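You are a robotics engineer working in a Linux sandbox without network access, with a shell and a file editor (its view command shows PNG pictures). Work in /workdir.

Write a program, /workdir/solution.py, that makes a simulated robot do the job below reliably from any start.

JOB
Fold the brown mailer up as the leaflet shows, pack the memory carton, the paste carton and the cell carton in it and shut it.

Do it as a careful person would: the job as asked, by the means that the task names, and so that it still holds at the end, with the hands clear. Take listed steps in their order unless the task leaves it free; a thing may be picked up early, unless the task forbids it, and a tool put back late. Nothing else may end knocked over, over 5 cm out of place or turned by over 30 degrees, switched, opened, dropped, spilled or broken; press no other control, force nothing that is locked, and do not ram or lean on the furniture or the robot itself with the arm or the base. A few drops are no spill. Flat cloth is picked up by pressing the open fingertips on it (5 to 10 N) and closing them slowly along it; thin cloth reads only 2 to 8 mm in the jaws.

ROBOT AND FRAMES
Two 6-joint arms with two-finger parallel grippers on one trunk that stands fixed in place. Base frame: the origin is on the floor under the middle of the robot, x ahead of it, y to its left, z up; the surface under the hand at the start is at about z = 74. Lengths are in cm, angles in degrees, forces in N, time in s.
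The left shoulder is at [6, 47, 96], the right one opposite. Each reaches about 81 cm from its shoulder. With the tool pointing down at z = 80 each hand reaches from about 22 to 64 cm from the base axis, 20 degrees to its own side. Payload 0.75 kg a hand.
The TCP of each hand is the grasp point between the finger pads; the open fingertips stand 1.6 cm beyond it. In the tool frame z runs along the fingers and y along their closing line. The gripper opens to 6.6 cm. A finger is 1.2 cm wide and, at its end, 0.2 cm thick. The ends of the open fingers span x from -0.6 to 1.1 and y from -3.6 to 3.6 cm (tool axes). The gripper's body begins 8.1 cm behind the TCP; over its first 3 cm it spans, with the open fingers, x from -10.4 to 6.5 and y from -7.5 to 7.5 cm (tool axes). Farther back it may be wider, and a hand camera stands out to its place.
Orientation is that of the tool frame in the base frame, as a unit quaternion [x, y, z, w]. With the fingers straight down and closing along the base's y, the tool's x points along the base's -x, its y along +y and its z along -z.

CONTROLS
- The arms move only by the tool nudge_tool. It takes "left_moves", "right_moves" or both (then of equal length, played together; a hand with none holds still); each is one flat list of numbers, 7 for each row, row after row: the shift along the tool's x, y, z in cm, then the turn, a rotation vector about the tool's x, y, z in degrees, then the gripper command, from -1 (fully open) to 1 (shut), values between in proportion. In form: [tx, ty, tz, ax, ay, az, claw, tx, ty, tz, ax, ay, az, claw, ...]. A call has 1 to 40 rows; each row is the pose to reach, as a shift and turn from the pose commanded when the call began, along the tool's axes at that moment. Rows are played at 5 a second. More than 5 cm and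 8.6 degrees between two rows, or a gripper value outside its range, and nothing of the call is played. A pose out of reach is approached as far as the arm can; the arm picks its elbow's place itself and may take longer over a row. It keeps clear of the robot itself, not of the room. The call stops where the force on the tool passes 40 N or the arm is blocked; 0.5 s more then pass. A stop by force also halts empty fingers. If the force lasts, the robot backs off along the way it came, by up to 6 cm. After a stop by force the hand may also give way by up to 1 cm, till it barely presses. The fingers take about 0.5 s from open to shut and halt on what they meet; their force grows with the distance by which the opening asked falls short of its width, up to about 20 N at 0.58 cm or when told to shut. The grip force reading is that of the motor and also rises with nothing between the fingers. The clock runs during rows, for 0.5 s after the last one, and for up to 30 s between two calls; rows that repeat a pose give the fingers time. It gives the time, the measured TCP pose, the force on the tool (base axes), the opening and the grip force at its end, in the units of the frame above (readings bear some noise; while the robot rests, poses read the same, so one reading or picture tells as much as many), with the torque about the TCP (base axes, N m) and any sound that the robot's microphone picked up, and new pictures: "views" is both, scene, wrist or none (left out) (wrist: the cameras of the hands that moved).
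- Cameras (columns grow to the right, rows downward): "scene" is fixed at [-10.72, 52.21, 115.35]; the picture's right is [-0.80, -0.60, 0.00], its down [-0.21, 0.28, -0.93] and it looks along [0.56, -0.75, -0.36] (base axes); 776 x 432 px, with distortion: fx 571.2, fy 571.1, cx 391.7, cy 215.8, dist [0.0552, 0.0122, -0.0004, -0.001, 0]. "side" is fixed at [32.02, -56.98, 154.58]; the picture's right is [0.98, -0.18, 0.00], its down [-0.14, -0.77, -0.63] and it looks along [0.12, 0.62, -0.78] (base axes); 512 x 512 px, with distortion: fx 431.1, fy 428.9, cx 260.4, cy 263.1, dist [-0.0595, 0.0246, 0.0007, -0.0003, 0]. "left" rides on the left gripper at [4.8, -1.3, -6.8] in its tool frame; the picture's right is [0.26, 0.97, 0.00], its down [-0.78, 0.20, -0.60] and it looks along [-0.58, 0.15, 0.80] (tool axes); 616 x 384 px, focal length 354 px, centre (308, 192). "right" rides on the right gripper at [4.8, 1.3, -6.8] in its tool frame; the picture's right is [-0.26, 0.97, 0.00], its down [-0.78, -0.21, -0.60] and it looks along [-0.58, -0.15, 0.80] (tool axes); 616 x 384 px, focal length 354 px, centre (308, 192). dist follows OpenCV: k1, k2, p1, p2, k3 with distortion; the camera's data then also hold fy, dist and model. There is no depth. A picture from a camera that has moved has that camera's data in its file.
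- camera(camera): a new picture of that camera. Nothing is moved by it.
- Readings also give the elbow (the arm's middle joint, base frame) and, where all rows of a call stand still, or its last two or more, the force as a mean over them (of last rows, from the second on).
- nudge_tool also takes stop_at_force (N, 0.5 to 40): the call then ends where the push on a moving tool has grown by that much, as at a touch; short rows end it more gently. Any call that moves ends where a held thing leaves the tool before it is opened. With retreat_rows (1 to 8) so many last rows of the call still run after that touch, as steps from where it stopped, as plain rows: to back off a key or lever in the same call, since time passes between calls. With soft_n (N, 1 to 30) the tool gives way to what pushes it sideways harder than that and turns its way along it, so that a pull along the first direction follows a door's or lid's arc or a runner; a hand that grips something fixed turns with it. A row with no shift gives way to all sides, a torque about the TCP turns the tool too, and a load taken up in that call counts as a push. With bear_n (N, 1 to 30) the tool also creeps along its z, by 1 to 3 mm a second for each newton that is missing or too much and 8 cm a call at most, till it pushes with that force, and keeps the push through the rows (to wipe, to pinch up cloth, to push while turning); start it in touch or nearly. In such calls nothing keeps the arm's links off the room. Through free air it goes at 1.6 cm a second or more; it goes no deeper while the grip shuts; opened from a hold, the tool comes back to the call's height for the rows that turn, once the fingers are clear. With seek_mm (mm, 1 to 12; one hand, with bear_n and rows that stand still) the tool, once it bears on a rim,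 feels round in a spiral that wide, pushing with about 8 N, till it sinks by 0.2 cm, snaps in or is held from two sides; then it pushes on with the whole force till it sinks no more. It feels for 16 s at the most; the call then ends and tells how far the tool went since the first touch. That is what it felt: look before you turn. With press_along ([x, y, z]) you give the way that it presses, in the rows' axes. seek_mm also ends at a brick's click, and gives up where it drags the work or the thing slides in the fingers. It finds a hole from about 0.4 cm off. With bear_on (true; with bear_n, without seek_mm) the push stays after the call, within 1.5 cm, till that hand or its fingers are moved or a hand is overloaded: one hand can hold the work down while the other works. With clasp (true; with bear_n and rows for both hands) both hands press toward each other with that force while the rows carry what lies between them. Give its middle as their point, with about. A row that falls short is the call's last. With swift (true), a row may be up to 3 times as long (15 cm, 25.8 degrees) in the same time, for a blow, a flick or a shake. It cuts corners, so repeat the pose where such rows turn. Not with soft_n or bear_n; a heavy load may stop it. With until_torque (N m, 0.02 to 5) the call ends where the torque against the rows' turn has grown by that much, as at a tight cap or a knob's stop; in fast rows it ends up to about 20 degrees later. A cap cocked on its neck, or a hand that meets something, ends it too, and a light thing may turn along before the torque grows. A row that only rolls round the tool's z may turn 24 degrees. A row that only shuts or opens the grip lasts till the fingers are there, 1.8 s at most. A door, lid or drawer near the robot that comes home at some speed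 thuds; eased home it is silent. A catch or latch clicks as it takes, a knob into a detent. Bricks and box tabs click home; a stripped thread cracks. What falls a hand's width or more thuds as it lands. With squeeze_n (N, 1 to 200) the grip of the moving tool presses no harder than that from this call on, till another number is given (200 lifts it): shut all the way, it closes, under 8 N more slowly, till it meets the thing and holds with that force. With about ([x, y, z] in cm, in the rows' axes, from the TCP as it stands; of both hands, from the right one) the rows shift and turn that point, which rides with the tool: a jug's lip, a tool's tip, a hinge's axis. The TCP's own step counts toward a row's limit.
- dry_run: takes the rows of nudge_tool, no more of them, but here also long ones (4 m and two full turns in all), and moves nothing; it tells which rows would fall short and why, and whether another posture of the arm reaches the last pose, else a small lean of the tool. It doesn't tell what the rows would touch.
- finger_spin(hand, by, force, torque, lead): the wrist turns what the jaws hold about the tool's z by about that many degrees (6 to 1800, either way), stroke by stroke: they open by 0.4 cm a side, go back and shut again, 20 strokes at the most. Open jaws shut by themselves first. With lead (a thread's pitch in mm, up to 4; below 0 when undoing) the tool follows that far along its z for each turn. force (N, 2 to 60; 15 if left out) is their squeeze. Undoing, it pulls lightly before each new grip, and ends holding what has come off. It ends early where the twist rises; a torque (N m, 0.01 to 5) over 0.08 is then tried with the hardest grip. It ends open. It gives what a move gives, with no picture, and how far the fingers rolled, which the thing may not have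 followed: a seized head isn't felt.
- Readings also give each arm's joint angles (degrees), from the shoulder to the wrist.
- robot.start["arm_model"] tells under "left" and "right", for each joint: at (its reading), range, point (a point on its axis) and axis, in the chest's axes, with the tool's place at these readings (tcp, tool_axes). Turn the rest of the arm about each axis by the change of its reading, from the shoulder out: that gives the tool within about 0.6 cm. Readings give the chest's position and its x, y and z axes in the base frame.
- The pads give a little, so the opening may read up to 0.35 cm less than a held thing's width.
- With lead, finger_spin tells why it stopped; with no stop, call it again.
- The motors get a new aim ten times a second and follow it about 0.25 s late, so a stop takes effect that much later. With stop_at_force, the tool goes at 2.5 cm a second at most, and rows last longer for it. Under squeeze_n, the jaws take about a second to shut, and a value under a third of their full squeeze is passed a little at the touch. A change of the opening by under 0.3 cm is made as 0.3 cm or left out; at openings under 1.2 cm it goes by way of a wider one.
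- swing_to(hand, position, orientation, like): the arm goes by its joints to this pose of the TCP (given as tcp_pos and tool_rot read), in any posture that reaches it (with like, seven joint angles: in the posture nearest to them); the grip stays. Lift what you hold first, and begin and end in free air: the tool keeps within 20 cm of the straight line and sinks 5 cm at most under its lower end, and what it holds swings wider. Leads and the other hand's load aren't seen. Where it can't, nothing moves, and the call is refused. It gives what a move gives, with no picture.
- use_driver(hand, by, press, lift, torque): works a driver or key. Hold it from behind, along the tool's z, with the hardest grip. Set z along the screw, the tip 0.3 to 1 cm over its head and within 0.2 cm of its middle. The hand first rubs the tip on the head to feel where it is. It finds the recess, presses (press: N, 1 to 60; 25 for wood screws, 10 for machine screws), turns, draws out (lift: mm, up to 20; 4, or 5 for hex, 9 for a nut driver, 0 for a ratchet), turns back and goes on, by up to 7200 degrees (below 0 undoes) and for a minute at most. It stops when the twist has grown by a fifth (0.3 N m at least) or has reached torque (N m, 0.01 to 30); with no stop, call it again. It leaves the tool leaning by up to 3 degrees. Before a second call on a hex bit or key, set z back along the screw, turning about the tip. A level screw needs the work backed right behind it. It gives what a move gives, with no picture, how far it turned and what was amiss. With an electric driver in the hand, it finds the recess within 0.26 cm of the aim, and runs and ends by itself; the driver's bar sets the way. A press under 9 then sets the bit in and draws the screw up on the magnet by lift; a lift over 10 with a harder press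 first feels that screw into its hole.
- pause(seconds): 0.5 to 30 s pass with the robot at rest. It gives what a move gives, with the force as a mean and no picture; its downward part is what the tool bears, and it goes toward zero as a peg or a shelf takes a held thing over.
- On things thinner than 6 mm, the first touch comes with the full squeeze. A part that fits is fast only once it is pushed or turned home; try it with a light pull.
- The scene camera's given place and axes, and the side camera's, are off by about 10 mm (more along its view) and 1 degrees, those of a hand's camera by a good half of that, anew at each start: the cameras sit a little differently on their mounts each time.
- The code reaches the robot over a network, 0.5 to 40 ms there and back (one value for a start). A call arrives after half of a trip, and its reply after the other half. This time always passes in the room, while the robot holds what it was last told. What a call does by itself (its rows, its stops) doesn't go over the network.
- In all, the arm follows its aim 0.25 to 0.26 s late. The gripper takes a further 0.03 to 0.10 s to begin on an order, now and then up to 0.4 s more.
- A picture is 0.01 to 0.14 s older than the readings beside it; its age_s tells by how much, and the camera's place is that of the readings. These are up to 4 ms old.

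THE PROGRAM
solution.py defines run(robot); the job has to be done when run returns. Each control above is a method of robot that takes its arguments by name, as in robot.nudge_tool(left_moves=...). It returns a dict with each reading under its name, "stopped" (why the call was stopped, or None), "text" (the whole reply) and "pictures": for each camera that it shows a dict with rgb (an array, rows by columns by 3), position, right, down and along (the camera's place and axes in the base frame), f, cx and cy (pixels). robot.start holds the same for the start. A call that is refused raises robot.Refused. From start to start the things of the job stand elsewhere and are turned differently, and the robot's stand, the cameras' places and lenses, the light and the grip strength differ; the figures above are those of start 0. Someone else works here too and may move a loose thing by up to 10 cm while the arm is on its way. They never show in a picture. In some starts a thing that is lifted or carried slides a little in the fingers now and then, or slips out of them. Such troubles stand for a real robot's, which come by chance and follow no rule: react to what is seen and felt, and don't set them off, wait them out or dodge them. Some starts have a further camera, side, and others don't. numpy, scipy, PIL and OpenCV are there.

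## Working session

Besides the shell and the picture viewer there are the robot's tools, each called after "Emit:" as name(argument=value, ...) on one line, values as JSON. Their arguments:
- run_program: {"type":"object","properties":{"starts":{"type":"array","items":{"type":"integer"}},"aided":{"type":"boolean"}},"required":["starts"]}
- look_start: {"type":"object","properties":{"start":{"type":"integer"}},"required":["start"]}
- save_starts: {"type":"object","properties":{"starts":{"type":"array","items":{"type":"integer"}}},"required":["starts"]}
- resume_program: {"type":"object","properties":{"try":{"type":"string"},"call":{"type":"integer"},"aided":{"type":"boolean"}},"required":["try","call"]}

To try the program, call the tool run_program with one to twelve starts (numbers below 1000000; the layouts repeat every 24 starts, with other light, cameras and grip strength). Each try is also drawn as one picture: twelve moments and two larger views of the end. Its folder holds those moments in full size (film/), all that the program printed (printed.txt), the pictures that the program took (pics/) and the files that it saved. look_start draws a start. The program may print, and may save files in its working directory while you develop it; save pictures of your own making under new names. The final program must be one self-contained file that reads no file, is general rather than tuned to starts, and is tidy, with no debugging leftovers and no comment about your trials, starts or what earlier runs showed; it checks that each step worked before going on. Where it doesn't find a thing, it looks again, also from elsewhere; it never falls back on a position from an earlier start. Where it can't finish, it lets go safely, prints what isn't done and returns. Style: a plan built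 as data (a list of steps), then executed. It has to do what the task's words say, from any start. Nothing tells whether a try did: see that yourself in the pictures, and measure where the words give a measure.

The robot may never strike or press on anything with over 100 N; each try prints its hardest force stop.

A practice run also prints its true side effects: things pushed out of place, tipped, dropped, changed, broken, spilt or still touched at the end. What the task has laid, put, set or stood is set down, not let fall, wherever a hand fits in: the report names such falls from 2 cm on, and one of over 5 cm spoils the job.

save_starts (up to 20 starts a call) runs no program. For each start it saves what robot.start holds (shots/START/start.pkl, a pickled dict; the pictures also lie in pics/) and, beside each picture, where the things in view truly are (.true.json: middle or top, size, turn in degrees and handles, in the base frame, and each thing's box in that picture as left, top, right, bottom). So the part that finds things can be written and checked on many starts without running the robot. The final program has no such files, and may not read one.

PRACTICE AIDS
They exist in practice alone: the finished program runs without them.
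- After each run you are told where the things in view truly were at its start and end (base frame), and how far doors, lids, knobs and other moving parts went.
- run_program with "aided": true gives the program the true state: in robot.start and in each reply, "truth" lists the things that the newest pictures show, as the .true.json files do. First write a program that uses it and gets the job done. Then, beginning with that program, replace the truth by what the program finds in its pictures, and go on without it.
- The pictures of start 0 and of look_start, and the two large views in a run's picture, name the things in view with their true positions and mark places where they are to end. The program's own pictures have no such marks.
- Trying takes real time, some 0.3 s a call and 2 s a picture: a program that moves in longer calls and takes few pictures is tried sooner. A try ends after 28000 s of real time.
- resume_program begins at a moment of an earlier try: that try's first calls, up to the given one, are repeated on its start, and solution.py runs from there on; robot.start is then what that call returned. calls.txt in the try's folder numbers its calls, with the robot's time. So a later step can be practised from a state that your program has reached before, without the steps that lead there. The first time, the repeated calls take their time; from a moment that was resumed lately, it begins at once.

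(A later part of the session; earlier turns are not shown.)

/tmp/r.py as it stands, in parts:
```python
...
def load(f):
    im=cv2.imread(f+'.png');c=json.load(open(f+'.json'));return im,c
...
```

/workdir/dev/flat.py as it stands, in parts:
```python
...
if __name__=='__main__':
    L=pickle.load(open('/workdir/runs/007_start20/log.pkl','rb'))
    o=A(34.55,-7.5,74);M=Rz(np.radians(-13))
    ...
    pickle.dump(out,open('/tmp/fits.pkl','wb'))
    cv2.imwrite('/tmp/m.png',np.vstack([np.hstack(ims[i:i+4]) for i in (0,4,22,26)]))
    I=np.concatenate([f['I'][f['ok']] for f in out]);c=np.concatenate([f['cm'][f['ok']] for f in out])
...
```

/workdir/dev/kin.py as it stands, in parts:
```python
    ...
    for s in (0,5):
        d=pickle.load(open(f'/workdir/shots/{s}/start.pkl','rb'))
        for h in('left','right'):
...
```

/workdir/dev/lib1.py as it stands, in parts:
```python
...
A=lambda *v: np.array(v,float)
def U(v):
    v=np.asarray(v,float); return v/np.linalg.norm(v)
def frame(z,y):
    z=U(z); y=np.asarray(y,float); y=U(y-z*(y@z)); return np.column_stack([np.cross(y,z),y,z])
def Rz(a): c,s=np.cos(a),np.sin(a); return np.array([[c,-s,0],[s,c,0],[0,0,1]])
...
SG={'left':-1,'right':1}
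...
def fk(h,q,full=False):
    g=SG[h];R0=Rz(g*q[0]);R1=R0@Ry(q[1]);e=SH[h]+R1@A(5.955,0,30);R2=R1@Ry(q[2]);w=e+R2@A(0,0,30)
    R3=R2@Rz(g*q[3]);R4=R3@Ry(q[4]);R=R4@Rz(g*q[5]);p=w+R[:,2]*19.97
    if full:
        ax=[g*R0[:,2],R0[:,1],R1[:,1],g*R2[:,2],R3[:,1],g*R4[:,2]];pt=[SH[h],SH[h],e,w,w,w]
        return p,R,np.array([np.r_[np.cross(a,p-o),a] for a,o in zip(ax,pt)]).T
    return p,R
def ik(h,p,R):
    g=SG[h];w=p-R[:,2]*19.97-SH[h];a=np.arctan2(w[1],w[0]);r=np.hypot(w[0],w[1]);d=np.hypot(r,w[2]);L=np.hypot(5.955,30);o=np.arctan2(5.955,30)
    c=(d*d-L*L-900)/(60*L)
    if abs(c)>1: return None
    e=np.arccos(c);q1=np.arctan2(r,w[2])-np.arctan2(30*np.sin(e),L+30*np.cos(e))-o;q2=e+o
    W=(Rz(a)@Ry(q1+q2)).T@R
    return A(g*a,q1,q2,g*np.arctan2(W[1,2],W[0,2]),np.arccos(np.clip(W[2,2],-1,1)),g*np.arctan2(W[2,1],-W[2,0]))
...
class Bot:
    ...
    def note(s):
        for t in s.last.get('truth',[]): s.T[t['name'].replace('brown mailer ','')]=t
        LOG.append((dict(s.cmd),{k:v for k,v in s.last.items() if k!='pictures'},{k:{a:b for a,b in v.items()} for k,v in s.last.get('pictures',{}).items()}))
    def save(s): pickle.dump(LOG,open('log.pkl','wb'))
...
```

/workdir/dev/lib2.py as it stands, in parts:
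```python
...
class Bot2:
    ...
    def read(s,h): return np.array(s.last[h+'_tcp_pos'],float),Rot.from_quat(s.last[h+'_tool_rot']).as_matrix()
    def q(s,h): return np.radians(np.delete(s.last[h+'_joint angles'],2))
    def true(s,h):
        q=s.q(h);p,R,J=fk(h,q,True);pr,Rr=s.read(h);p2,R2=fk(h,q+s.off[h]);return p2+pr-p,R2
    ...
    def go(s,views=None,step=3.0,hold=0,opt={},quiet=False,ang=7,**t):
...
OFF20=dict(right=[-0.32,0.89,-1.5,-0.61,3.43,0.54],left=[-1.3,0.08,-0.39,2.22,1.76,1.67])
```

```bash
cd /workdir; d=$(ls -d runs/* | tail -1); ls $d/pics | grep -v json | tr '\n' ' '; head -18 $d/printed.txt
```

```text
000_left.png 000_right.png 000_scene.png 000_side.png 004_left.png 004_right.png 004_scene.png 016_scene.png 017_right.png 024_scene.png 025_right.png 030_scene.png 031_right.png 031_scene.png 1 r [ -2.  -23.5  15. ] at [ -2.23 -23.34  15.04] F [0. 1. 4.] 0.0 M[34.5, -7.5, 74.1],-13.0,t0 
2 l [-0.  3. 15.] at [ 0.    3.06 14.91] F [-8.  9.  1.] 0.0 M[34.5, -7.5, 74.1],-13.0,t0 
3 l [-0.  3.  2.] at [0.06 3.05 1.9 ] F [ 0. -1.  4.] 0.0 
3 r [ -2.  -23.5   2. ] at [ -1.95 -23.12   2.27] F [-4. -3.  5.] 0.0 M[34.5, -7.5, 74.1],-13.0,t0 
4 l [-0.12  3.07  0.7 ] at [-0.08  3.12  0.68] F [-4.  5.  4.] 0.0 
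4 r [ -2.12 -23.43   1.  ] at [ -2.08 -23.05   1.2 ] F [-4. -4.  5.] 0.0 M[34.6, -7.6, 74.1],-13.0,t0 
5 l [-0.14  3.17  0.3 ] at [0.07 3.09 0.69] F [-6.  8.  8.] 0.0 
5 r [ -2.14 -23.33   0.6 ] at [ -2.08 -22.92   0.81] F [-3. -3.  6.] 0.0 M[34.6, -7.7, 74.1],-13.0,t0 
6 l [-0.38  3.32  0.  ] at [-0.    3.03  0.7 ] F [-8.  9.  9.] 0.0 
6 r [ -2.38 -23.18   0.3 ] at [ -2.31 -22.77   0.51] F [-4. -5.  9.] 0.0 M[34.8, -7.9, 74.1],-13.0,t0 
7 l [-0.4   3.42 -0.3 ] at [0.08 3.08 0.65] F [-7.  9. 13.] 0.0 
7 r [ -2.4  -23.08   0.  ] at [ -2.3  -22.64   0.49] F [ -5. -12.  25.] 0.0 M[34.8, -8.0, 74.1],-13.0,t0 
STOPPED stopped in row 1 (right hand): the force on the tool passed its limit at 44 N (the readings are from after the stop); the commanded pose is now the measured one []
8 l [0.15 3.09 0.67] at [0.15 3.09 0.67] F [-1.  1.  2.] 0.0 
8 r [ -2.87 -22.4    0.51] at [ -2.87 -22.4    0.51] F [-6. -8. 16.] 0.0 M[34.9, -8.2, 74.1],-12.0,t0 
STOPPED stopped in row 1 (right hand): the force on the tool passed its limit at 49 N (the readings are from after the stop); the commanded pose is now the measured one []
9 r [ -2.85 -22.36   0.52] at [ -2.85 -22.36   0.52] F [-0. -4.  7.] 0.0 M[34.9, -8.2, 74.1],-12.0,t0 
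STOPPED stopped in row 1 (right hand): the force on the tool passed its limit at 48 N (the readings are from after the stop); the commanded pose is now the measured one []
```

```bash
cd /workdir; cat dev/lib1.py dev/lib2.py > solution.py; cat >> solution.py <<'E'
def run(robot):
    b=Bot2(robot,OFF20)
    z=U(A(0.55,-0.83,-0.0))
    y=np.cross(A(0,0,1),z)
    b.go(right=(A(35,-25,105),frame(A(0,0,-1),A(0,1,0)),-1))
    RR=frame(A(0,0.1,-1)*1+A(-0.6,0,0),A(0,1,0))
    cam=A(38,-2,108)
    RR=frame(A(-0.45,0.3,-1),A(0.3,1,0))
    b.go(left=(A(40,8,90),frame(U(z+A(0,0,-.8)),y),-1))
    pc=A(42,0,86)
    for roll,c in((0,-1),(0,1),(90,1),(90,-1)):
        R=frame(U(z+A(0,0,-0.25)),y)@Rz(np.radians(roll))
        b.go(left=(pc,R,c),hold=2)
        b.go(right=(A(39,-2,110)-RR@A(4.77,1.3,-6.8),RR,-1),hold=2,views='wrist')
    b.go(left=(A(35,25,100),frame(A(0,0,-1),A(0,1,0)),-1))
    for c in(-1,-.5,0,.5,1):
        b.go(left=(A(35,25,100),frame(A(0,0,-1),A(0,1,0)),c),right=(A(35,-25,100),frame(A(0,0,-1),A(0,1,0)),c),hold=4,views='wrist')
    b.save()
E
```

```text
(no output)
```

Emit:
run_program(starts=[20], aided=true)

```text
start 20: the program crashed; ended at 7 s after 3 calls; force stops 0; side effects: none; picture: runs/009_start20/film.png
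truly, at the start (base frame, cm): brown mailer middle [34.5, -7.5, 74.1], turned -103.0 degrees; memory carton middle [42.7, 19.2, 74.8], turned -171.0 degrees; brown mailer inside top [34.9, -7.6, 74.3], turned -103.0 degrees; paste carton middle [67.5, 13.2, 74.9], turned 131.0 degrees; cell carton middle [48.7, 9.3, 74.8], turned 88.0 degrees; brown mailer back wall middle [42.6, -9.3, 74.1], turned to -0.0 degrees (shut 90.0, open 0.0); brown mailer front wall middle [26.5, -5.7, 74.1], turned to 0.0 degrees (shut 90.0, open 0.0); brown mailer right outer wall middle [31.9, -19.3, 74.1], turned to -0.0 degrees (shut 90.0, open 0.0); brown mailer right back ear middle [40.1, -19.8, 74.1], turned to 0.0 degrees (shut 90.0, open 0.0); brown mailer right front ear middle [24.2, -16.3, 74.1], turned to -0.0 degrees (shut 90.0, open 0.0); brown mailer right wall top middle [31.2, -22.7, 74.1], turned to -0.0 degrees (shut 90.0, open 0.0); brown mailer left outer wall middle [37.1, 4.2, 74.1], turned to -0.0 degrees (shut 90.0, open 0.0); brown mailer left back ear middle [44.8, 1.2, 74.1], turned to 0.0 degrees (shut 90.0, open 0.0); brown mailer left front ear middle [28.9, 4.7, 74.1], turned to -0.0 degrees (shut 90.0, open 0.0); brown mailer lid middle [50.6, -11.1, 74.1], turned to -0.0 degrees (shut 90.0, open 0.0); brown mailer right inner wall middle [30.4, -26.0, 74.1], turned to -0.0 degrees (shut 90.0, open 0.0)
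truly, at the end (base frame, cm): brown mailer middle [34.5, -7.5, 74.1], turned -103.0 degrees; memory carton middle [42.7, 19.2, 74.8], turned -171.0 degrees; brown mailer inside top [34.9, -7.6, 74.3], turned -103.0 degrees; paste carton middle [67.5, 13.2, 74.9], turned 131.0 degrees; cell carton middle [48.7, 9.3, 74.8], turned 88.0 degrees; brown mailer left back ear middle [44.8, 1.2, 74.1], turned to 0.0 degrees (shut 90.0, open 0.0); brown mailer left outer wall middle [37.1, 4.2, 74.1], turned to -0.0 degrees (shut 90.0, open 0.0); brown mailer left wall top middle [37.9, 7.6, 74.1], turned to -0.0 degrees (shut 90.0, open 0.0); brown mailer back wall middle [42.6, -9.3, 74.1], turned to -0.0 degrees (shut 90.0, open 0.0); brown mailer left lid wing middle [52.7, -1.3, 74.1], turned to 0.0 degrees (shut 90.0, open 0.0); brown mailer left inner wall middle [38.6, 10.9, 74.1], turned to -0.0 degrees (shut 90.0, open 0.0); brown mailer left front ear middle [28.9, 4.7, 74.1], turned to -0.0 degrees (shut 90.0, open 0.0); brown mailer lid middle [50.6, -11.1, 74.1], turned to -0.0 degrees (shut 90.0, open 0.0); brown mailer front wall middle [26.5, -5.7, 74.1], turned to 0.0 degrees (shut 90.0, open 0.0); brown mailer right back ear middle [40.1, -19.8, 74.1], turned to 0.0 degrees (shut 90.0, open 0.0); brown mailer tuck flap middle [58.2, -12.8, 74.1], turned to -0.0 degrees (shut 90.0, open 0.0)
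truly, parts that move: brown mailer back wall turns from 90 (shut) to 0 (open) degrees: -0 at the start, -0 to -0 on the way, -0 at the end; brown mailer front wall turns from 90 (shut) to 0 (open) degrees: 0 at the start, 0 to 0 on the way, 0 at the end; brown mailer right outer wall turns from 90 (shut) to 0 (open) degrees: -0 at the start, -0 to -0 on the way, -0 at the end; brown mailer right back ear turns from 90 (shut) to 0 (open) degrees: 0 at the start, 0 to 0 on the way, 0 at the end; brown mailer right front ear turns from 90 (shut) to 0 (open) degrees: -0 at the start, -0 to -0 on the way, -0 at the end; brown mailer right wall top turns from 90 (shut) to 0 (open) degrees: -0 at the start, -0 to -0 on the way, -0 at the end; brown mailer left outer wall turns from 90 (shut) to 0 (open) degrees: -0 at the start, -0 to -0 on the way, -0 at the end; brown mailer left back ear turns from 90 (shut) to 0 (open) degrees: 0 at the start, 0 to 0 on the way, 0 at the end
1 r [  4.42 -16.94  29.4 ] at [  4.37 -16.89  29.47] F [7. 8. 4.] 6.59 M[34.5, -7.5, 74.1],-13.0,t0 
STOPPED None ["left hand out of reach, approached as far as the arm can: row 12 (row 12: the arm can't take that pose from this posture; short by 1.7 cm and 5.0 degrees)"]
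2 l [ 2.32 16.57 15.98] at [ 2.32 16.57 15.98] F [1. 1. 2.] 6.59 M[34.5, -7.5, 74.1],-13.0,t0 
3 l [ 6.75  7.93 11.61] at [ 6.88  8.14 11.  ] F [-6.  4.  5.] 6.59 M[34.5, -7.5, 74.1],-13.0,t0 
Traceback (most recent call last):
  File "solution.py", line 164, in run
    b.go(right=(A(39,-2,110)-RR@A(4.77,1.3,-6.8),RR,-1),hold=2,views='wrist')
    ~~~~^^^^^^^^^^^^^^^^^^^^^^^^^^^^^^^^^^^^^^^^^^^^^^^^^^^^^^^^^^^^^^^^^^^^^
  File "solution.py", line 122, in go
    if q is None or q[2]<np.radians(16) or q[4]>np.radians(124): raise Exception(f'REACH {h} {p} {q}')
                                                                 ^^^^^^^^^^^^^^^^^^^^^^^^^^^^^^^^^^^^^
Exception: REACH right [ 39.92  -2.63 101.67] None
```

```bash
cd /workdir; cat > dev/fake.py <<'E'
import sys,pickle,json,glob,runpy;sys.path.insert(0,'/workdir/dev')
from lib1 import *
class Fake:
    class Refused(Exception): pass
    def __init__(s,n):
        s.start=pickle.load(open(f'/workdir/shots/{n}/start.pkl','rb'));T={}
        for f in glob.glob(f'/workdir/shots/{n}/pics/*.true.json'):
            for t in json.load(open(f))['things']: T[t['name']]=t
        s.start['truth']=list(T.values());s.d=dict(s.start)
        s.c={h:(A(*s.d[h+'_tcp_pos']),Rot.from_quat(s.d[h+'_tool_rot']).as_matrix()) for h in SG};s.q={h:ik(h,*s.c[h]) for h in SG}
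    def nudge_tool(s,**k):
        for h in SG:
            if h+'_moves' not in k: continue
            r=np.array(k[h+'_moves']).reshape(-1,7);p0,R0=s.c[h];pp,Rp=p0,R0;assert len(r)<=40
            for w in r:
                p=p0+R0@w[:3];R=R0@Rot.from_rotvec(w[3:6],degrees=True).as_matrix();q=ik(h,p,R)
                assert np.linalg.norm(p-pp)<5 and np.degrees(Rot.from_matrix(Rp.T@R).magnitude())<8.6,'row too long'
                pp,Rp=p,R;d=np.degrees(q)
                if abs(d[4])<8 or max(abs(d[3]),abs(d[5]))>172 or np.abs(q-s.q[h]).max()>0.6: print('FAKE WARN',h,p,d)
                for c in((6.5,7.5),(6.5,-7.5),(-10.4,7.5),(-10.4,-7.5)):
                    b=p+R@A(*c,-8.1)
                    if b[0]<17 and b[2]<83.5: print('FAKE plate?',h,b)
                s.q[h]=q
            s.c[h]=(p,R);s.d[h+'_tcp_pos']=list(p);s.d[h+'_tool_rot']=list(Rot.from_matrix(R).as_quat());s.d[h+'_joint angles']=list(np.insert(np.degrees(q),2,0))
        return dict(s.d,text='')
    def camera(s,**k): return dict(s.d)
    def pause(s,**k): return dict(s.d)
if __name__=='__main__':
    import os;os.chdir('/tmp');runpy.run_path('/workdir/solution.py')['run'](Fake(int(sys.argv[1])))
E
cat dev/lib1.py dev/lib2.py > solution.py; cat >> solution.py <<'E'
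def run(robot):
    b=Bot2(robot,OFF20)
    D=frame(A(0,0,-1),A(0,1,0))
    z=U(A(0.2,-0.6,-0.75));y=np.cross(A(0,0,1),z)
    pc=A(38,2,86)
    b.go(right=(A(35,-25,105),D,-1),quiet=True)
    RR=frame(A(0,0.25,-1),A(-1,0,0))
    for roll,c in((0,-1),(0,1),(90,1),(90,-1),(180,-1)):
        R=frame(z,y)@Rz(np.radians(roll-90))
        b.go(left=(pc,R,c),hold=2,quiet=True)
        for d in (24,) if c<0 else (24,16):
            al=RR@A(-.577,-.15,.8);cam=pc-z*(d-17)*.6-al*d-RR@A(-.77,-.2,-.6)*-d*.1
            b.go(right=(cam-RR@A(4.77,1.3,-6.8),RR,-1),hold=2,views='wrist',quiet=True)
        b.go(right=(A(38,-17,100),RR,-1),quiet=True)
    b.go(left=(A(35,25,100),frame(z,y),-1),quiet=True)
    for c in(-1,-.5,0,.5,1):
        b.go(left=(A(35,25,100),D,c),right=(A(35,-25,100),D,c),hold=4,views='wrist',quiet=True)
    b.save()
E
python3 dev/fake.py 20
```

```text
(no output)
```

Emit:
run_program(starts=[20], aided=true)

```text
start 20: the program ran to its end; ended at 50 s after 24 calls; force stops 0; side effects: none; picture: runs/010_start20/film.png
truly, at the start (base frame, cm): brown mailer middle [34.5, -7.5, 74.1], turned -103.0 degrees; memory carton middle [42.7, 19.2, 74.8], turned -171.0 degrees; brown mailer inside top [34.9, -7.6, 74.3], turned -103.0 degrees; paste carton middle [67.5, 13.2, 74.9], turned 131.0 degrees; cell carton middle [48.7, 9.3, 74.8], turned 88.0 degrees; brown mailer back wall middle [42.6, -9.3, 74.1], turned to -0.0 degrees (shut 90.0, open 0.0); brown mailer front wall middle [26.5, -5.7, 74.1], turned to 0.0 degrees (shut 90.0, open 0.0); brown mailer right outer wall middle [31.9, -19.3, 74.1], turned to -0.0 degrees (shut 90.0, open 0.0); brown mailer right back ear middle [40.1, -19.8, 74.1], turned to 0.0 degrees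 (shut 90.0, open 0.0); brown mailer right front ear middle [24.2, -16.3, 74.1], turned to -0.0 degrees (shut 90.0, open 0.0); brown mailer right wall top middle [31.2, -22.7, 74.1], turned to -0.0 degrees (shut 90.0, open 0.0); brown mailer left outer wall middle [37.1, 4.2, 74.1], turned to -0.0 degrees (shut 90.0, open 0.0); brown mailer left back ear middle [44.8, 1.2, 74.1], turned to 0.0 degrees (shut 90.0, open 0.0); brown mailer left front ear middle [28.9, 4.7, 74.1], turned to -0.0 degrees (shut 90.0, open 0.0); brown mailer lid middle [50.6, -11.1, 74.1], turned to -0.0 degrees (shut 90.0, open 0.0); brown mailer right inner wall middle [30.4, -26.0, 74.1], turned to -0.0 degrees (shut 90.0, open 0.0)
truly, at the end (base frame, cm): brown mailer middle [34.5, -7.5, 74.1], turned -103.0 degrees; memory carton middle [42.7, 19.2, 74.8], turned -171.0 degrees; brown mailer inside top [34.9, -7.6, 74.3], turned -103.0 degrees; paste carton middle [67.5, 13.2, 74.9], turned 131.0 degrees; cell carton middle [48.7, 9.3, 74.8], turned 88.0 degrees; brown mailer right wall top middle [31.2, -22.7, 74.1], turned to -0.0 degrees (shut 90.0, open 0.0); brown mailer right inner wall middle [30.4, -26.0, 74.1], turned to -0.0 degrees (shut 90.0, open 0.0); brown mailer right outer wall middle [31.9, -19.3, 74.1], turned to -0.0 degrees (shut 90.0, open 0.0); brown mailer right back ear middle [40.1, -19.8, 74.1], turned to 0.0 degrees (shut 90.0, open 0.0); brown mailer right lid wing middle [48.4, -20.9, 74.1], turned to 0.0 degrees (shut 90.0, open 0.0); brown mailer right front ear middle [24.2, -16.3, 74.1], turned to -0.0 degrees (shut 90.0, open 0.0); brown mailer left inner wall middle [38.6, 10.9, 74.1], turned to -0.0 degrees (shut 90.0, open 0.0); brown mailer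 back wall middle [42.6, -9.3, 74.1], turned to -0.0 degrees (shut 90.0, open 0.0); brown mailer left wall top middle [37.9, 7.6, 74.1], turned to -0.0 degrees (shut 90.0, open 0.0); brown mailer lid middle [50.6, -11.1, 74.1], turned to -0.0 degrees (shut 90.0, open 0.0); brown mailer left outer wall middle [37.1, 4.2, 74.1], turned to -0.0 degrees (shut 90.0, open 0.0)
truly, parts that move: brown mailer back wall turns from 90 (shut) to 0 (open) degrees: -0 at the start, -0 to -0 on the way, -0 at the end; brown mailer front wall turns from 90 (shut) to 0 (open) degrees: 0 at the start, 0 to 0 on the way, 0 at the end; brown mailer right outer wall turns from 90 (shut) to 0 (open) degrees: -0 at the start, -0 to -0 on the way, -0 at the end; brown mailer right back ear turns from 90 (shut) to 0 (open) degrees: 0 at the start, 0 to 0 on the way, 0 at the end; brown mailer right front ear turns from 90 (shut) to 0 (open) degrees: -0 at the start, -0 to -0 on the way, -0 at the end; brown mailer right wall top turns from 90 (shut) to 0 (open) degrees: -0 at the start, -0 to -0 on the way, -0 at the end; brown mailer left outer wall turns from 90 (shut) to 0 (open) degrees: -0 at the start, -0 to -0 on the way, -0 at the end; brown mailer left back ear turns from 90 (shut) to 0 (open) degrees: 0 at the start, 0 to 0 on the way, 0 at the end
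```

```bash
cd /workdir; cat > /tmp/gr.py <<'E'
import sys,glob;sys.path.insert(0,'/workdir/dev')
from lib1 import *
d=sorted(glob.glob('/workdir/runs/*'))[-1]
L=pickle.load(open(d+'/log.pkl','rb'))
off=dict(right=np.radians([-0.32,0.89,-1.5,-0.61,3.43,0.54]),left=np.radians([-1.3,0.08,-0.39,2.22,1.76,1.67]))
cR=np.array([[-0.2562, -0.7755, -0.577], [0.9666, -0.2052, -0.1534], [0.0006, -0.597, 0.8022]])
T=lambda r,h:fk(h,np.radians(np.delete(r[h+'_joint angles'],2))+off[h])
ims=[];k=0
for cmd,r,pics in L[1:]:
    if list(pics)!=['right']: continue
    p,R=T(r,'right');pc=p+R@(A(4.77,1.31,-6.8)+[-0.32,0.5,0.43]);Rc=R@Rot.from_rotvec([-0.22,1.06,0.49],degrees=True).as_matrix()@cR
    pl,Rl=T(r,'left');c=Rl.T@(pc-pl);print(k,'camera in left tool',c)
    ax=0 if abs(c[1])>abs(c[0]) else 1
    S=20;Z,Uu=np.meshgrid(np.arange(-15*S,3*S)/S,np.arange(-11*S,9*S)/S,indexing='ij')
    P=np.zeros(Z.shape+(3,));P[...,2]=Z;P[...,ax]=Uu
    q=(P@Rl.T+pl-pc)@Rc;pic=pics['right'];uv=(q[...,:2]/q[...,2:]*pic['f']+[pic['cx'],pic['cy']]).astype(np.float32)
    o=cv2.remap((255*(pic['rgb'][:,:,::-1]/255)**.6).astype(np.uint8),uv[...,0],uv[...,1],cv2.INTER_CUBIC)
    for z in range(-14,3,2):
        for u in range(-10,9,2): cv2.circle(o,((u+11)*S,(z+15)*S),2 if u==0 or z==0 else 1,(0,0,255),-1)
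    cv2.putText(o,f'{k} '+'xy'[ax],(5,15),0,.5,(0,255,255));ims.append(o);k+=1
ims.append(ims[0]*0)
cv2.imwrite('/tmp/m.png',np.vstack([np.hstack(ims[:4]),np.hstack(ims[4:8])]))
E
rm /tmp/m.png; python3 /tmp/gr.py
```

```text
0 camera in left tool [  8.54 -21.72  -7.92]
1 camera in left tool [  8.73 -21.62  -7.94]
2 camera in left tool [  5.98 -14.18  -1.94]
3 camera in left tool [-21.67  -8.63  -8.07]
4 camera in left tool [-14.29  -5.92  -2.12]
5 camera in left tool [-21.59  -8.66  -8.11]
6 camera in left tool [-8.55 21.73 -8.04]
```

View /tmp/m.png

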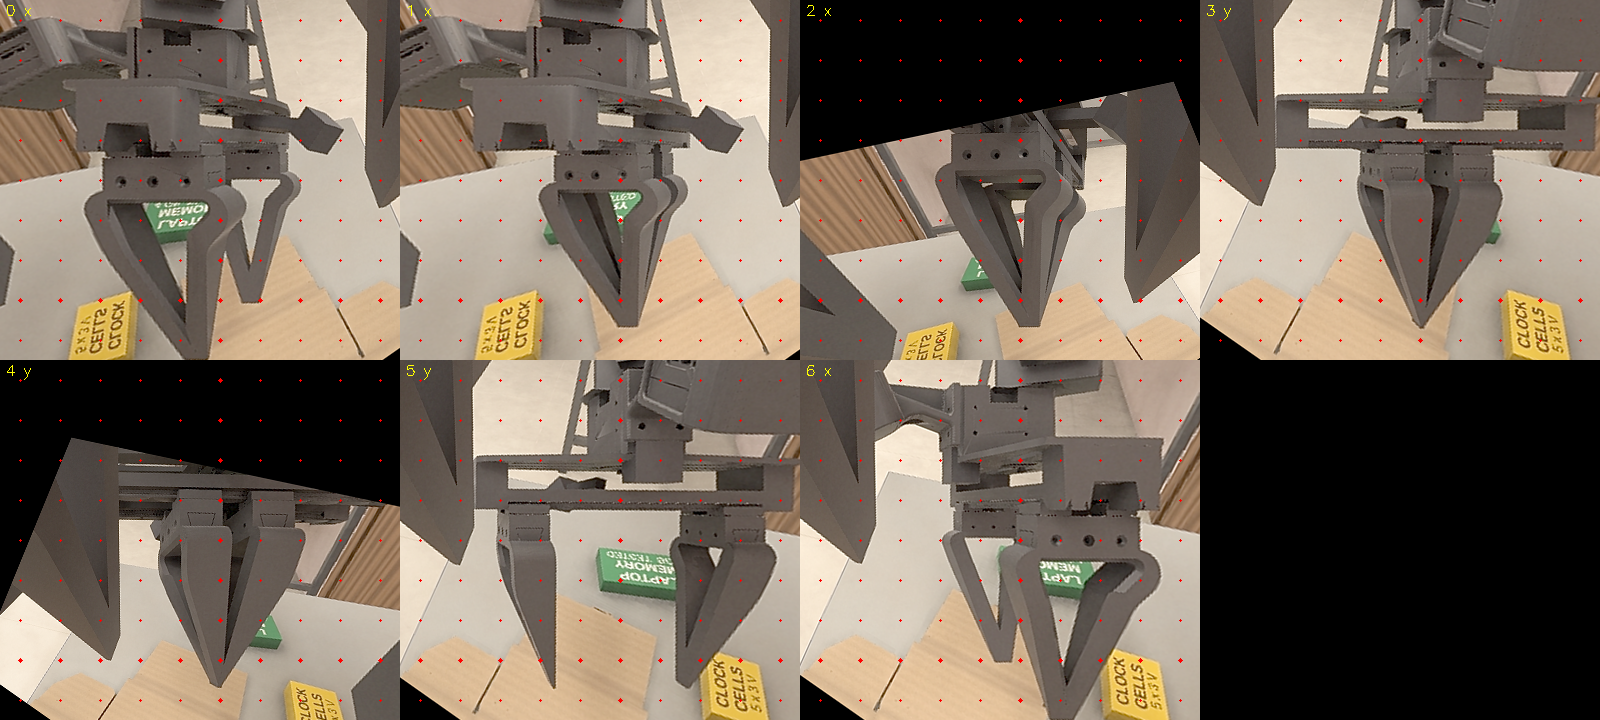

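```bash
cd /workdir
cat > /tmp/gr2.py <<'E'
import sys,glob;sys.path.insert(0,'/workdir/dev')
from lib1 import *
L=pickle.load(open('/workdir/runs/010_start20/log.pkl','rb'))
ims=[]
for i in(-5,-3):
    im=L[i][2]['right']['rgb'][:,:,::-1];print(L[i][1]['right_grip_width'])
    ims.append(cv2.resize((255*(im[90:384,60:616]/255)**.55).astype(np.uint8),None,fx=1.4,fy=1.4,interpolation=cv2.INTER_CUBIC))
cv2.imwrite('/tmp/m.png',np.hstack(ims))
print([(L[i][1]['left_grip_width'],L[i][1]['right_grip_width']) for i in range(-5,0)])
E
python3 /tmp/gr2.py
```

```text
6.59
3.29
[(6.59, 6.59), (5.0, 5.0), (3.29, 3.29), (1.7, 1.7), (0.0, 0.0)]
```

View /tmp/m.png

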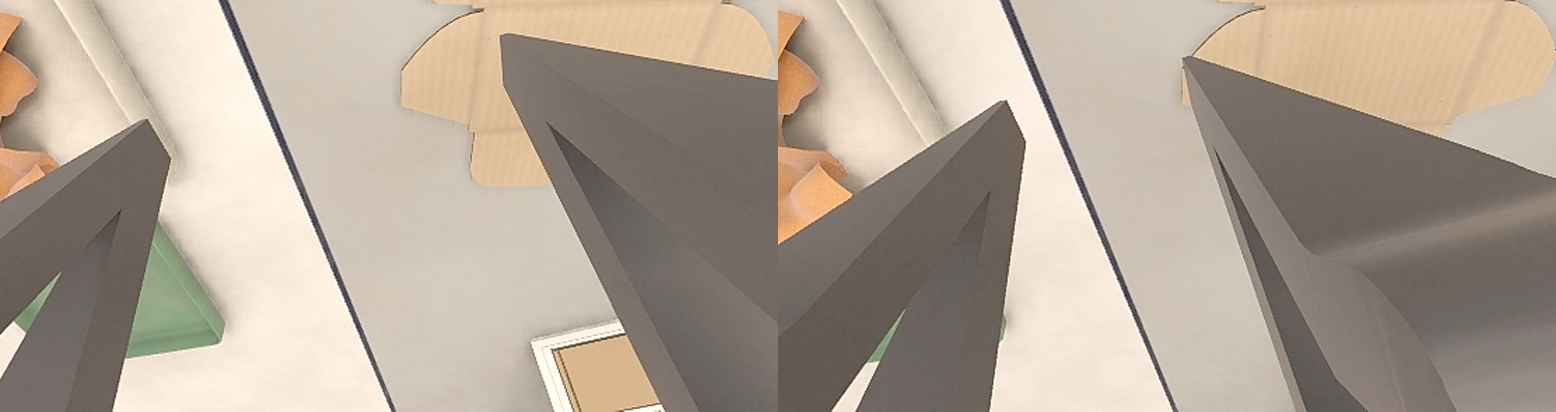

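```bash
cd /workdir; cat > dev/finger.py <<'E'
import sys,glob;sys.path.insert(0,'/workdir/dev')
from lib1 import *
from scipy.optimize import least_squares
from scipy.ndimage import map_coordinates as mc
CR={'right':np.array([[-.2559,-.7756,-.577],[.9667,-.2053,-.1528],[0,-.597,.8022]])}
u,_,v=np.linalg.svd(CR['right']);CR['right']=u@v
CR['left']=np.diag([1,-1,1])@CR['right']@np.diag([-1,1,1])
CP={'right':A(4.77,1.29,-6.78),'left':A(4.77,-1.29,-6.78)}
def edges(g,w):
    x0,x1,zt,t,xa,xb,T=g;P=[];D=[];I=[]
    for s in(1,-1):
        for a,b,n in(((x1,t,zt),(xb,T,-2),14),((x0,0,zt),(xa,0,-2),14),((x0,0,zt),(x1,0,zt),6)):
            a=A(*a);b=A(*b);u=np.linspace(.05,1,n) if n>6 else np.linspace(.15,.85,n)
            p=a+u[:,None]*(b-a);p[:,1]=s*(p[:,1]+w/2);P.append(p);D.append(np.tile((b-a)*[1,s,1],(n,1)));I.append(np.tile([0.25,s*(w/2+.3),-.5],(n,1)))
    return np.vstack(P),np.vstack(D),np.vstack(I)
def pr(h,x,P,pic):
    q=(P-CP[h]-x[3:])@(Rot.from_rotvec(x[:3],degrees=True).as_matrix()@CR[h]);return q[:,:2]/q[:,2:]*pic['f']+[pic['cx'],pic['cy']]
def normals(h,x,g,w,pic):
    P,D,I=edges(g,w);uv=pr(h,x,P,pic);t=pr(h,x,P+D*.01,pic)-uv;n=np.c_[t[:,1],-t[:,0]];n/=np.linalg.norm(n,axis=1)[:,None]
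    return P,uv,n*np.sign(((uv-pr(h,x,I,pic))*n).sum(1))[:,None]
def fit(h,pic,w,g,x=None):
    l=np.log(cv2.GaussianBlur(pic['rgb'].astype(np.float32).mean(2),(0,0),.7)+25)
    rads=(25,15,8,4,3) if x is None else (4,3)
    if x is None:
        best=-9;ls=cv2.GaussianBlur(l,(0,0),3)
        for d in np.mgrid[-1:1.01:.2,-1:1.01:.2,-1:1.01:.33].reshape(3,-1).T:
            xx=np.r_[0,0,0,d];P,uv,n=normals(h,xx,g,w,pic);f=lambda p:mc(ls,p[:,::-1].T,order=1,mode='nearest')
            sc=np.clip(f(uv+7*n)-f(uv-7*n),-.5,.5).mean()
            if sc>best: best,x=sc,xx
        rads=(10,6,4,3)
    for rad in rads:
        P,uv,n=normals(h,x,g,w,pic);s=np.arange(-rad-2,rad+2.01,.5);G=uv[:,None]+n[:,None]*s[None,:,None]
        v=np.exp(mc(l,[G[...,1],G[...,0]],order=1,cval=np.nan));gr=np.nan_to_num((v[:,4:]-v[:,:-4])/v[:,:-4].min(1,keepdims=True));ss=s[2:-2]
        k=gr.argmax(1);gm=gr.max(1);wt=np.clip(gr-.6*gm[:,None],0,None)*(abs(ss[None]-ss[k][:,None])<3);d=(wt*ss).sum(1)/(wt.sum(1)+1e-9);ok=gm>.2;tg=uv+n*d[:,None]
        r=least_squares(lambda x:np.r_[((pr(h,x,P,pic)-tg)*n).sum(1)[ok]*2,x[:3]/.4,x[3:]/.4],x,loss='soft_l1');x=r.x
    return x,ok,tg,n,((pr(h,x,P,pic)-tg)*n).sum(1)
if __name__=='__main__':
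    S=[]
    for s in range(24):
        d=pickle.load(open(f'/workdir/shots/{s}/start.pkl','rb'))
        for h in SG: S.append((h,d['pictures'][h],6.6))
    g=A(-.25,.75,1.6,.1,-1.6,2.1,1.3);X=[None]*len(S)
    for it in range(3):
        F=[fit(h,p,w,g,x) for (h,p,w),x in zip(S,X)];X=[f[0] for f in F]
        def res(z):
            P=edges(z[:7],6.6)[0];o=[]
            for i,((h,p,w),f) in enumerate(zip(S,F)):
                x=z[7+6*i:13+6*i];o+=[((pr(h,x,P,p)-f[2])*f[3]).sum(1)[f[1]]*2,x[:3]/.4,x[3:]/.4]
            return np.concatenate(o)
        z=least_squares(res,np.r_[g,np.concatenate(X)],loss='soft_l1',max_nfev=8).x;g=z[:7];X=list(z[7:].reshape(-1,6))
        print(g,np.std(X,0),np.mean(X,0))
    F=[fit(h,p,w,g) for (h,p,w) in S]
    print(np.array([np.r_[np.std(f[4][f[1]]),f[1].sum()] for f in F]).T);print(np.abs(np.array([f[0] for f in F])-X).max(0));print(F[40][0],F[41][0],S[40][0])
    print(np.nanmedian([np.where(f[1],f[4],np.nan) for f in F],0))
E
time python3 dev/finger.py
```

```text
[-0.5   0.54  1.5  -0.32 -1.31  1.69  0.71] [2.5  1.82 1.74 0.45 0.59 0.62] [ 0.55 -3.42  0.54  0.06  0.2   0.1 ]
[-0.59  0.42  1.48  0.06 -1.04  1.58  0.9 ] [2.26 1.02 1.15 0.4  0.45 0.62] [ 0.12 -3.3   0.16  0.07  0.09 -0.02]
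[-0.13  0.87  1.76  0.19 -0.81  1.83  1.03] [2.08 0.72 0.92 0.34 0.43 0.65] [-0.18  0.61 -0.11 -0.    0.02 -0.07]
[[ 0.51  0.46  0.25  0.25  0.14  0.31  0.69  0.27  0.14  0.21  0.51  0.57  0.14  0.37  0.49  0.5   0.13  0.18  0.11  0.68  0.12  0.5   0.21  0.14  0.55  0.28  0.28  0.57  0.9   0.36  0.31  0.14
   0.35  0.22  0.26  0.29  0.32  0.32  0.55  0.27  0.16  0.52  0.64  0.12  0.34  0.71  0.3   0.51]
 [62.   67.   68.   68.   63.   66.   57.   67.   68.   68.   65.   67.   68.   65.   60.   67.   67.   67.   65.   63.   67.   64.   64.   60.   65.   68.   67.   68.   62.   68.   65.   68.
  67.   68.   68.   68.   65.   67.   65.   68.   66.   67.   58.   68.   68.   68.   68.   67.  ]]
[0.18 0.22 0.1  0.03 0.04 0.03]
[ 1.79 -0.12  0.43 -0.29  0.51  0.19] [-2.8   1.44 -1.3   0.08 -0.11  0.43] left
[ 0.03  0.01  0.01 -0.02  0.03  0.01  0.06  0.04  0.03  0.02  0.02  0.01  0.02  0.02 -0.06 -0.05 -0.05 -0.02  0.01  0.01  0.03  0.09  0.05  0.1   0.09  0.14  0.13  0.2  -0.15 -0.11 -0.1  -0.05 -0.01
  0.04  0.    0.02  0.03  0.01  0.    0.05  0.03  0.03  0.01  0.02 -0.    0.06  0.07  0.07 -0.03  0.   -0.04  0.02  0.02  0.04  0.07  0.06  0.07  0.06  0.08  0.11  0.11  0.13 -0.22 -0.21 -0.11 -0.09
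 -0.02  0.08]
real	0m58.227s
user	1m1.095s
sys	0m0.748s
```

```bash
cd /workdir; python3 - <<'E'
s=open('dev/finger.py').read()
s=s.replace("x0,x1,zt,t,xa,xb,T=g","x0,x1,zt,t,xa,xb,T,ya,y0=g").replace("((x0,0,zt),(xa,0,-2),14),((x0,0,zt),(x1,0,zt),6)","((x0,y0,zt),(xa,ya,-2),14),((x0,y0,zt),(x1,y0,zt),6)")
s=s.replace("g=A(-.25,.75,1.6,.1,-1.6,2.1,1.3)","g=A(-.25,.75,1.6,.1,-1.3,1.9,1.3,.2,0)").replace("z[:7]","z[:9]").replace("z[7+6*i:13+6*i]","z[9+6*i:15+6*i]").replace("z[7:]","z[9:]")
s=s.replace("            return np.concatenate(o)","            return np.concatenate(o+[z[8:9]*100])").replace(",loss='soft_l1',max_nfev=8)",",x_scale='jac',max_nfev=6)")
open('dev/finger.py','w').write(s)
E
time python3 dev/finger.py | cut -c1-250
```

```text
[-0.12  0.83  1.21  0.22 -1.34  1.6   1.32  0.3  -0.03] [0.6  0.85 0.51 0.39 0.4  0.62] [-0.12  0.01 -0.08 -0.    0.03 -0.42]
[-0.17  0.8   1.67  0.27 -1.5   1.61  1.68  0.36 -0.01] [0.33 0.4  0.37 0.39 0.4  0.63] [-0.12 -0.01 -0.06  0.    0.03 -0.01]
[-0.17  0.8   1.69  0.26 -1.49  1.59  1.74  0.36 -0.01] [0.35 0.38 0.38 0.4  0.41 0.63] [-0.11 -0.01 -0.05  0.    0.04  0.01]
[[ 0.57  0.24  0.38  0.13  0.47  0.15  0.37  0.39  0.11  0.34  0.71  0.1   0.16  0.7   0.2   0.15  0.13  0.14  0.12  0.58  0.58  0.75  0.12  0.16  0.19  0.22  0.13  0.5   0.4   0.65  0.42  0.22
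   0.13  0.14  0.1   0.5   0.13  0.14  0.64  0.29  0.16  0.47  0.62  0.11  0.13  0.75  0.26  0.35]
 [61.   65.   68.   68.   63.   62.   54.   67.   68.   65.   62.   68.   65.   62.   59.   65.   66.   67.   64.   61.   65.   63.   65.   60.   60.   65.   66.   68.   59.   66.   65.   64.
  68.   66.   68.   58.   66.   66.   64.   66.   63.   67.   59.   65.   68.   65.   67.   65.  ]]
[0.26 0.35 1.13 0.08 0.36 0.4 ]
[ 0.16 -0.4  -0.23 -0.33  0.19  0.2 ] [-0.29  0.48 -0.12  0.1   0.38  0.58] left
[ 0.02  0.03 -0.01  0.01  0.02  0.02  0.04  0.03  0.02 -0.02  0.02 -0.03 -0.01 -0.04  0.03 -0.01 -0.    0.    0.    0.01  0.01  0.01  0.    0.07 -0.02  0.06  0.09  0.1  -0.06  0.01 -0.03  0.01  0.04
  0.06 -0.01 -0.01 -0.   -0.03  0.02  0.04  0.03  0.01  0.03  0.07  0.1   0.05  0.11  0.01  0.05  0.06  0.02  0.05  0.02  0.03  0.05  0.02  0.04  0.02  0.03  0.03  0.04  0.01 -0.08 -0.08 -0.08 -0.04
 -0.04  0.03]
real	0m58.733s
user	1m1.963s
sys	0m0.704s
```

```bash
cd /workdir
cat > /tmp/c2.py <<'E'
src=open('/workdir/dev/cal.py').read().split("    for name,idx in")[0]
src+='''
    from finger import CP,CR
    cp,cR=CP[h],CR[h]
    m={'left':A(.16,-.4,-.23,-.33,.19,.29),'right':A(-.29,.48,-.12,.1,.38,.67)}[h]
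    for idx in([*range(6),*range(12,18)],[*range(6),*range(12,21)],[*range(6),9,10,8,*range(12,21)]):
        def full(y): x=np.zeros(31);x[idx]=y;return x
        y=least_squares(lambda y:np.r_[res(full(y))*.3,(y[:6]-m)/A(.3,.3,.3,.03,.03,.03),y[6:]*.5],np.zeros(len(idx))).x;x=full(y)
        print('rms',res(x).std().round(2),'mount',x[:6],'base',x[6:12],'off',x[12:18].round(2).tolist(),'sag',x[18:21])
'''
exec(src)
E
python3 /tmp/c2.py
```

```text
right [ 4.77  1.31 -6.8 ] [0.04 0.03 0.02] [[-0.2562, -0.7755, -0.577], [0.9666, -0.2052, -0.1534], [0.0006, -0.597, 0.8022]]
rms 1.51 mount [-0.18  0.73 -0.86 -0.12  0.4   0.57] base [0. 0. 0. 0. 0. 0.] off [-0.33, 0.93, -1.64, -0.64, 3.54, 1.85] sag [0. 0. 0.]
rms 1.3 mount [-0.22  0.63 -0.68 -0.1   0.38  0.6 ] base [0. 0. 0. 0. 0. 0.] off [-0.29, 1.72, -2.0, -0.67, 3.66, 1.75] sag [-0.   -0.11  0.06]
rms 0.82 mount [-0.32  0.46 -0.38  0.05  0.4   0.6 ] base [ 0.    0.   -0.04  0.57  0.31  0.  ] off [-0.04, 0.87, -1.58, -0.71, 3.39, 1.55] sag [-0.   -0.07  0.3 ]
left [ 4.76 -1.27 -6.75] [0.02 0.02 0.02] [[0.2556, -0.7756, -0.5771], [0.9668, 0.2054, 0.1522], [0.0004, -0.5969, 0.8023]]
rms 1.14 mount [-0.17  0.01 -0.05 -0.43  0.18  0.24] base [0. 0. 0. 0. 0. 0.] off [-1.34, 0.06, -0.46, 2.22, 1.84, 3.19] sag [0. 0. 0.]
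rms 1.14 mount [-0.15 -0.03 -0.09 -0.42  0.19  0.23] base [0. 0. 0. 0. 0. 0.] off [-1.33, 0.28, -0.52, 2.22, 1.9, 3.17] sag [-0.   -0.02 -0.01]
rms 0.77 mount [ 0.11 -0.32 -0.21 -0.35  0.18  0.27] base [0.   0.   0.23 1.03 0.22 0.  ] off [-0.23, -0.65, 0.35, 2.31, 1.69, 3.67] sag [0.   0.03 0.01]
```

```bash
cd /workdir; sed -i 's/for idx in(.*/for idx in([*range(6),9,10,*range(12,18)],[*range(6),9,10,11,*range(12,18)],[*range(6),*range(9,21)],[*range(18)]):/' /tmp/c2.py; python3 /tmp/c2.py | grep rms
```

```text
rms 0.88 mount [-0.27  0.53 -0.45  0.01  0.39  0.59] base [0.   0.   0.   0.58 0.27 0.  ] off [-0.06, 0.44, -0.73, -0.64, 3.42, 1.66] sag [0. 0. 0.]
rms 0.88 mount [-0.28  0.53 -0.45  0.01  0.39  0.58] base [ 0.    0.    0.    0.59  0.27 -0.04] off [-0.06, 0.39, -0.72, -0.64, 3.44, 1.67] sag [0. 0. 0.]
rms 0.82 mount [-0.32  0.45 -0.36  0.05  0.4   0.61] base [0.   0.   0.   0.54 0.3  0.15] off [-0.09, 1.22, -1.75, -0.72, 3.33, 1.51] sag [ 0.   -0.09  0.32]
rms 0.84 mount [-0.25  0.47 -0.38  0.01  0.38  0.62] base [-0.23  0.48 -0.07  0.64  0.36  0.13] off [-0.07, -0.01, -0.62, -0.66, 3.41, 1.48] sag [0. 0. 0.]
rms 0.78 mount [ 0.12 -0.34 -0.21 -0.35  0.18  0.27] base [0.   0.   0.   0.99 0.28 0.  ] off [-0.46, -0.27, 0.13, 2.31, 1.77, 3.69] sag [0. 0. 0.]
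rms 0.76 mount [ 0.13 -0.33 -0.27 -0.35  0.19  0.29] base [0.   0.   0.   0.98 0.26 0.25] off [-0.48, -0.04, 0.11, 2.32, 1.66, 3.58] sag [0. 0. 0.]
rms 0.76 mount [ 0.14 -0.33 -0.28 -0.34  0.19  0.28] base [0.   0.   0.   0.99 0.23 0.24] off [-0.47, -0.17, 0.08, 2.3, 1.61, 3.55] sag [-0.    0.01  0.05]
rms 0.74 mount [ 0.13 -0.31 -0.21 -0.35  0.18  0.26] base [-0.24 -0.31  0.22  0.96  0.31  0.18] off [-0.22, 0.34, 0.03, 2.34, 1.65, 3.69] sag [0. 0. 0.]
```

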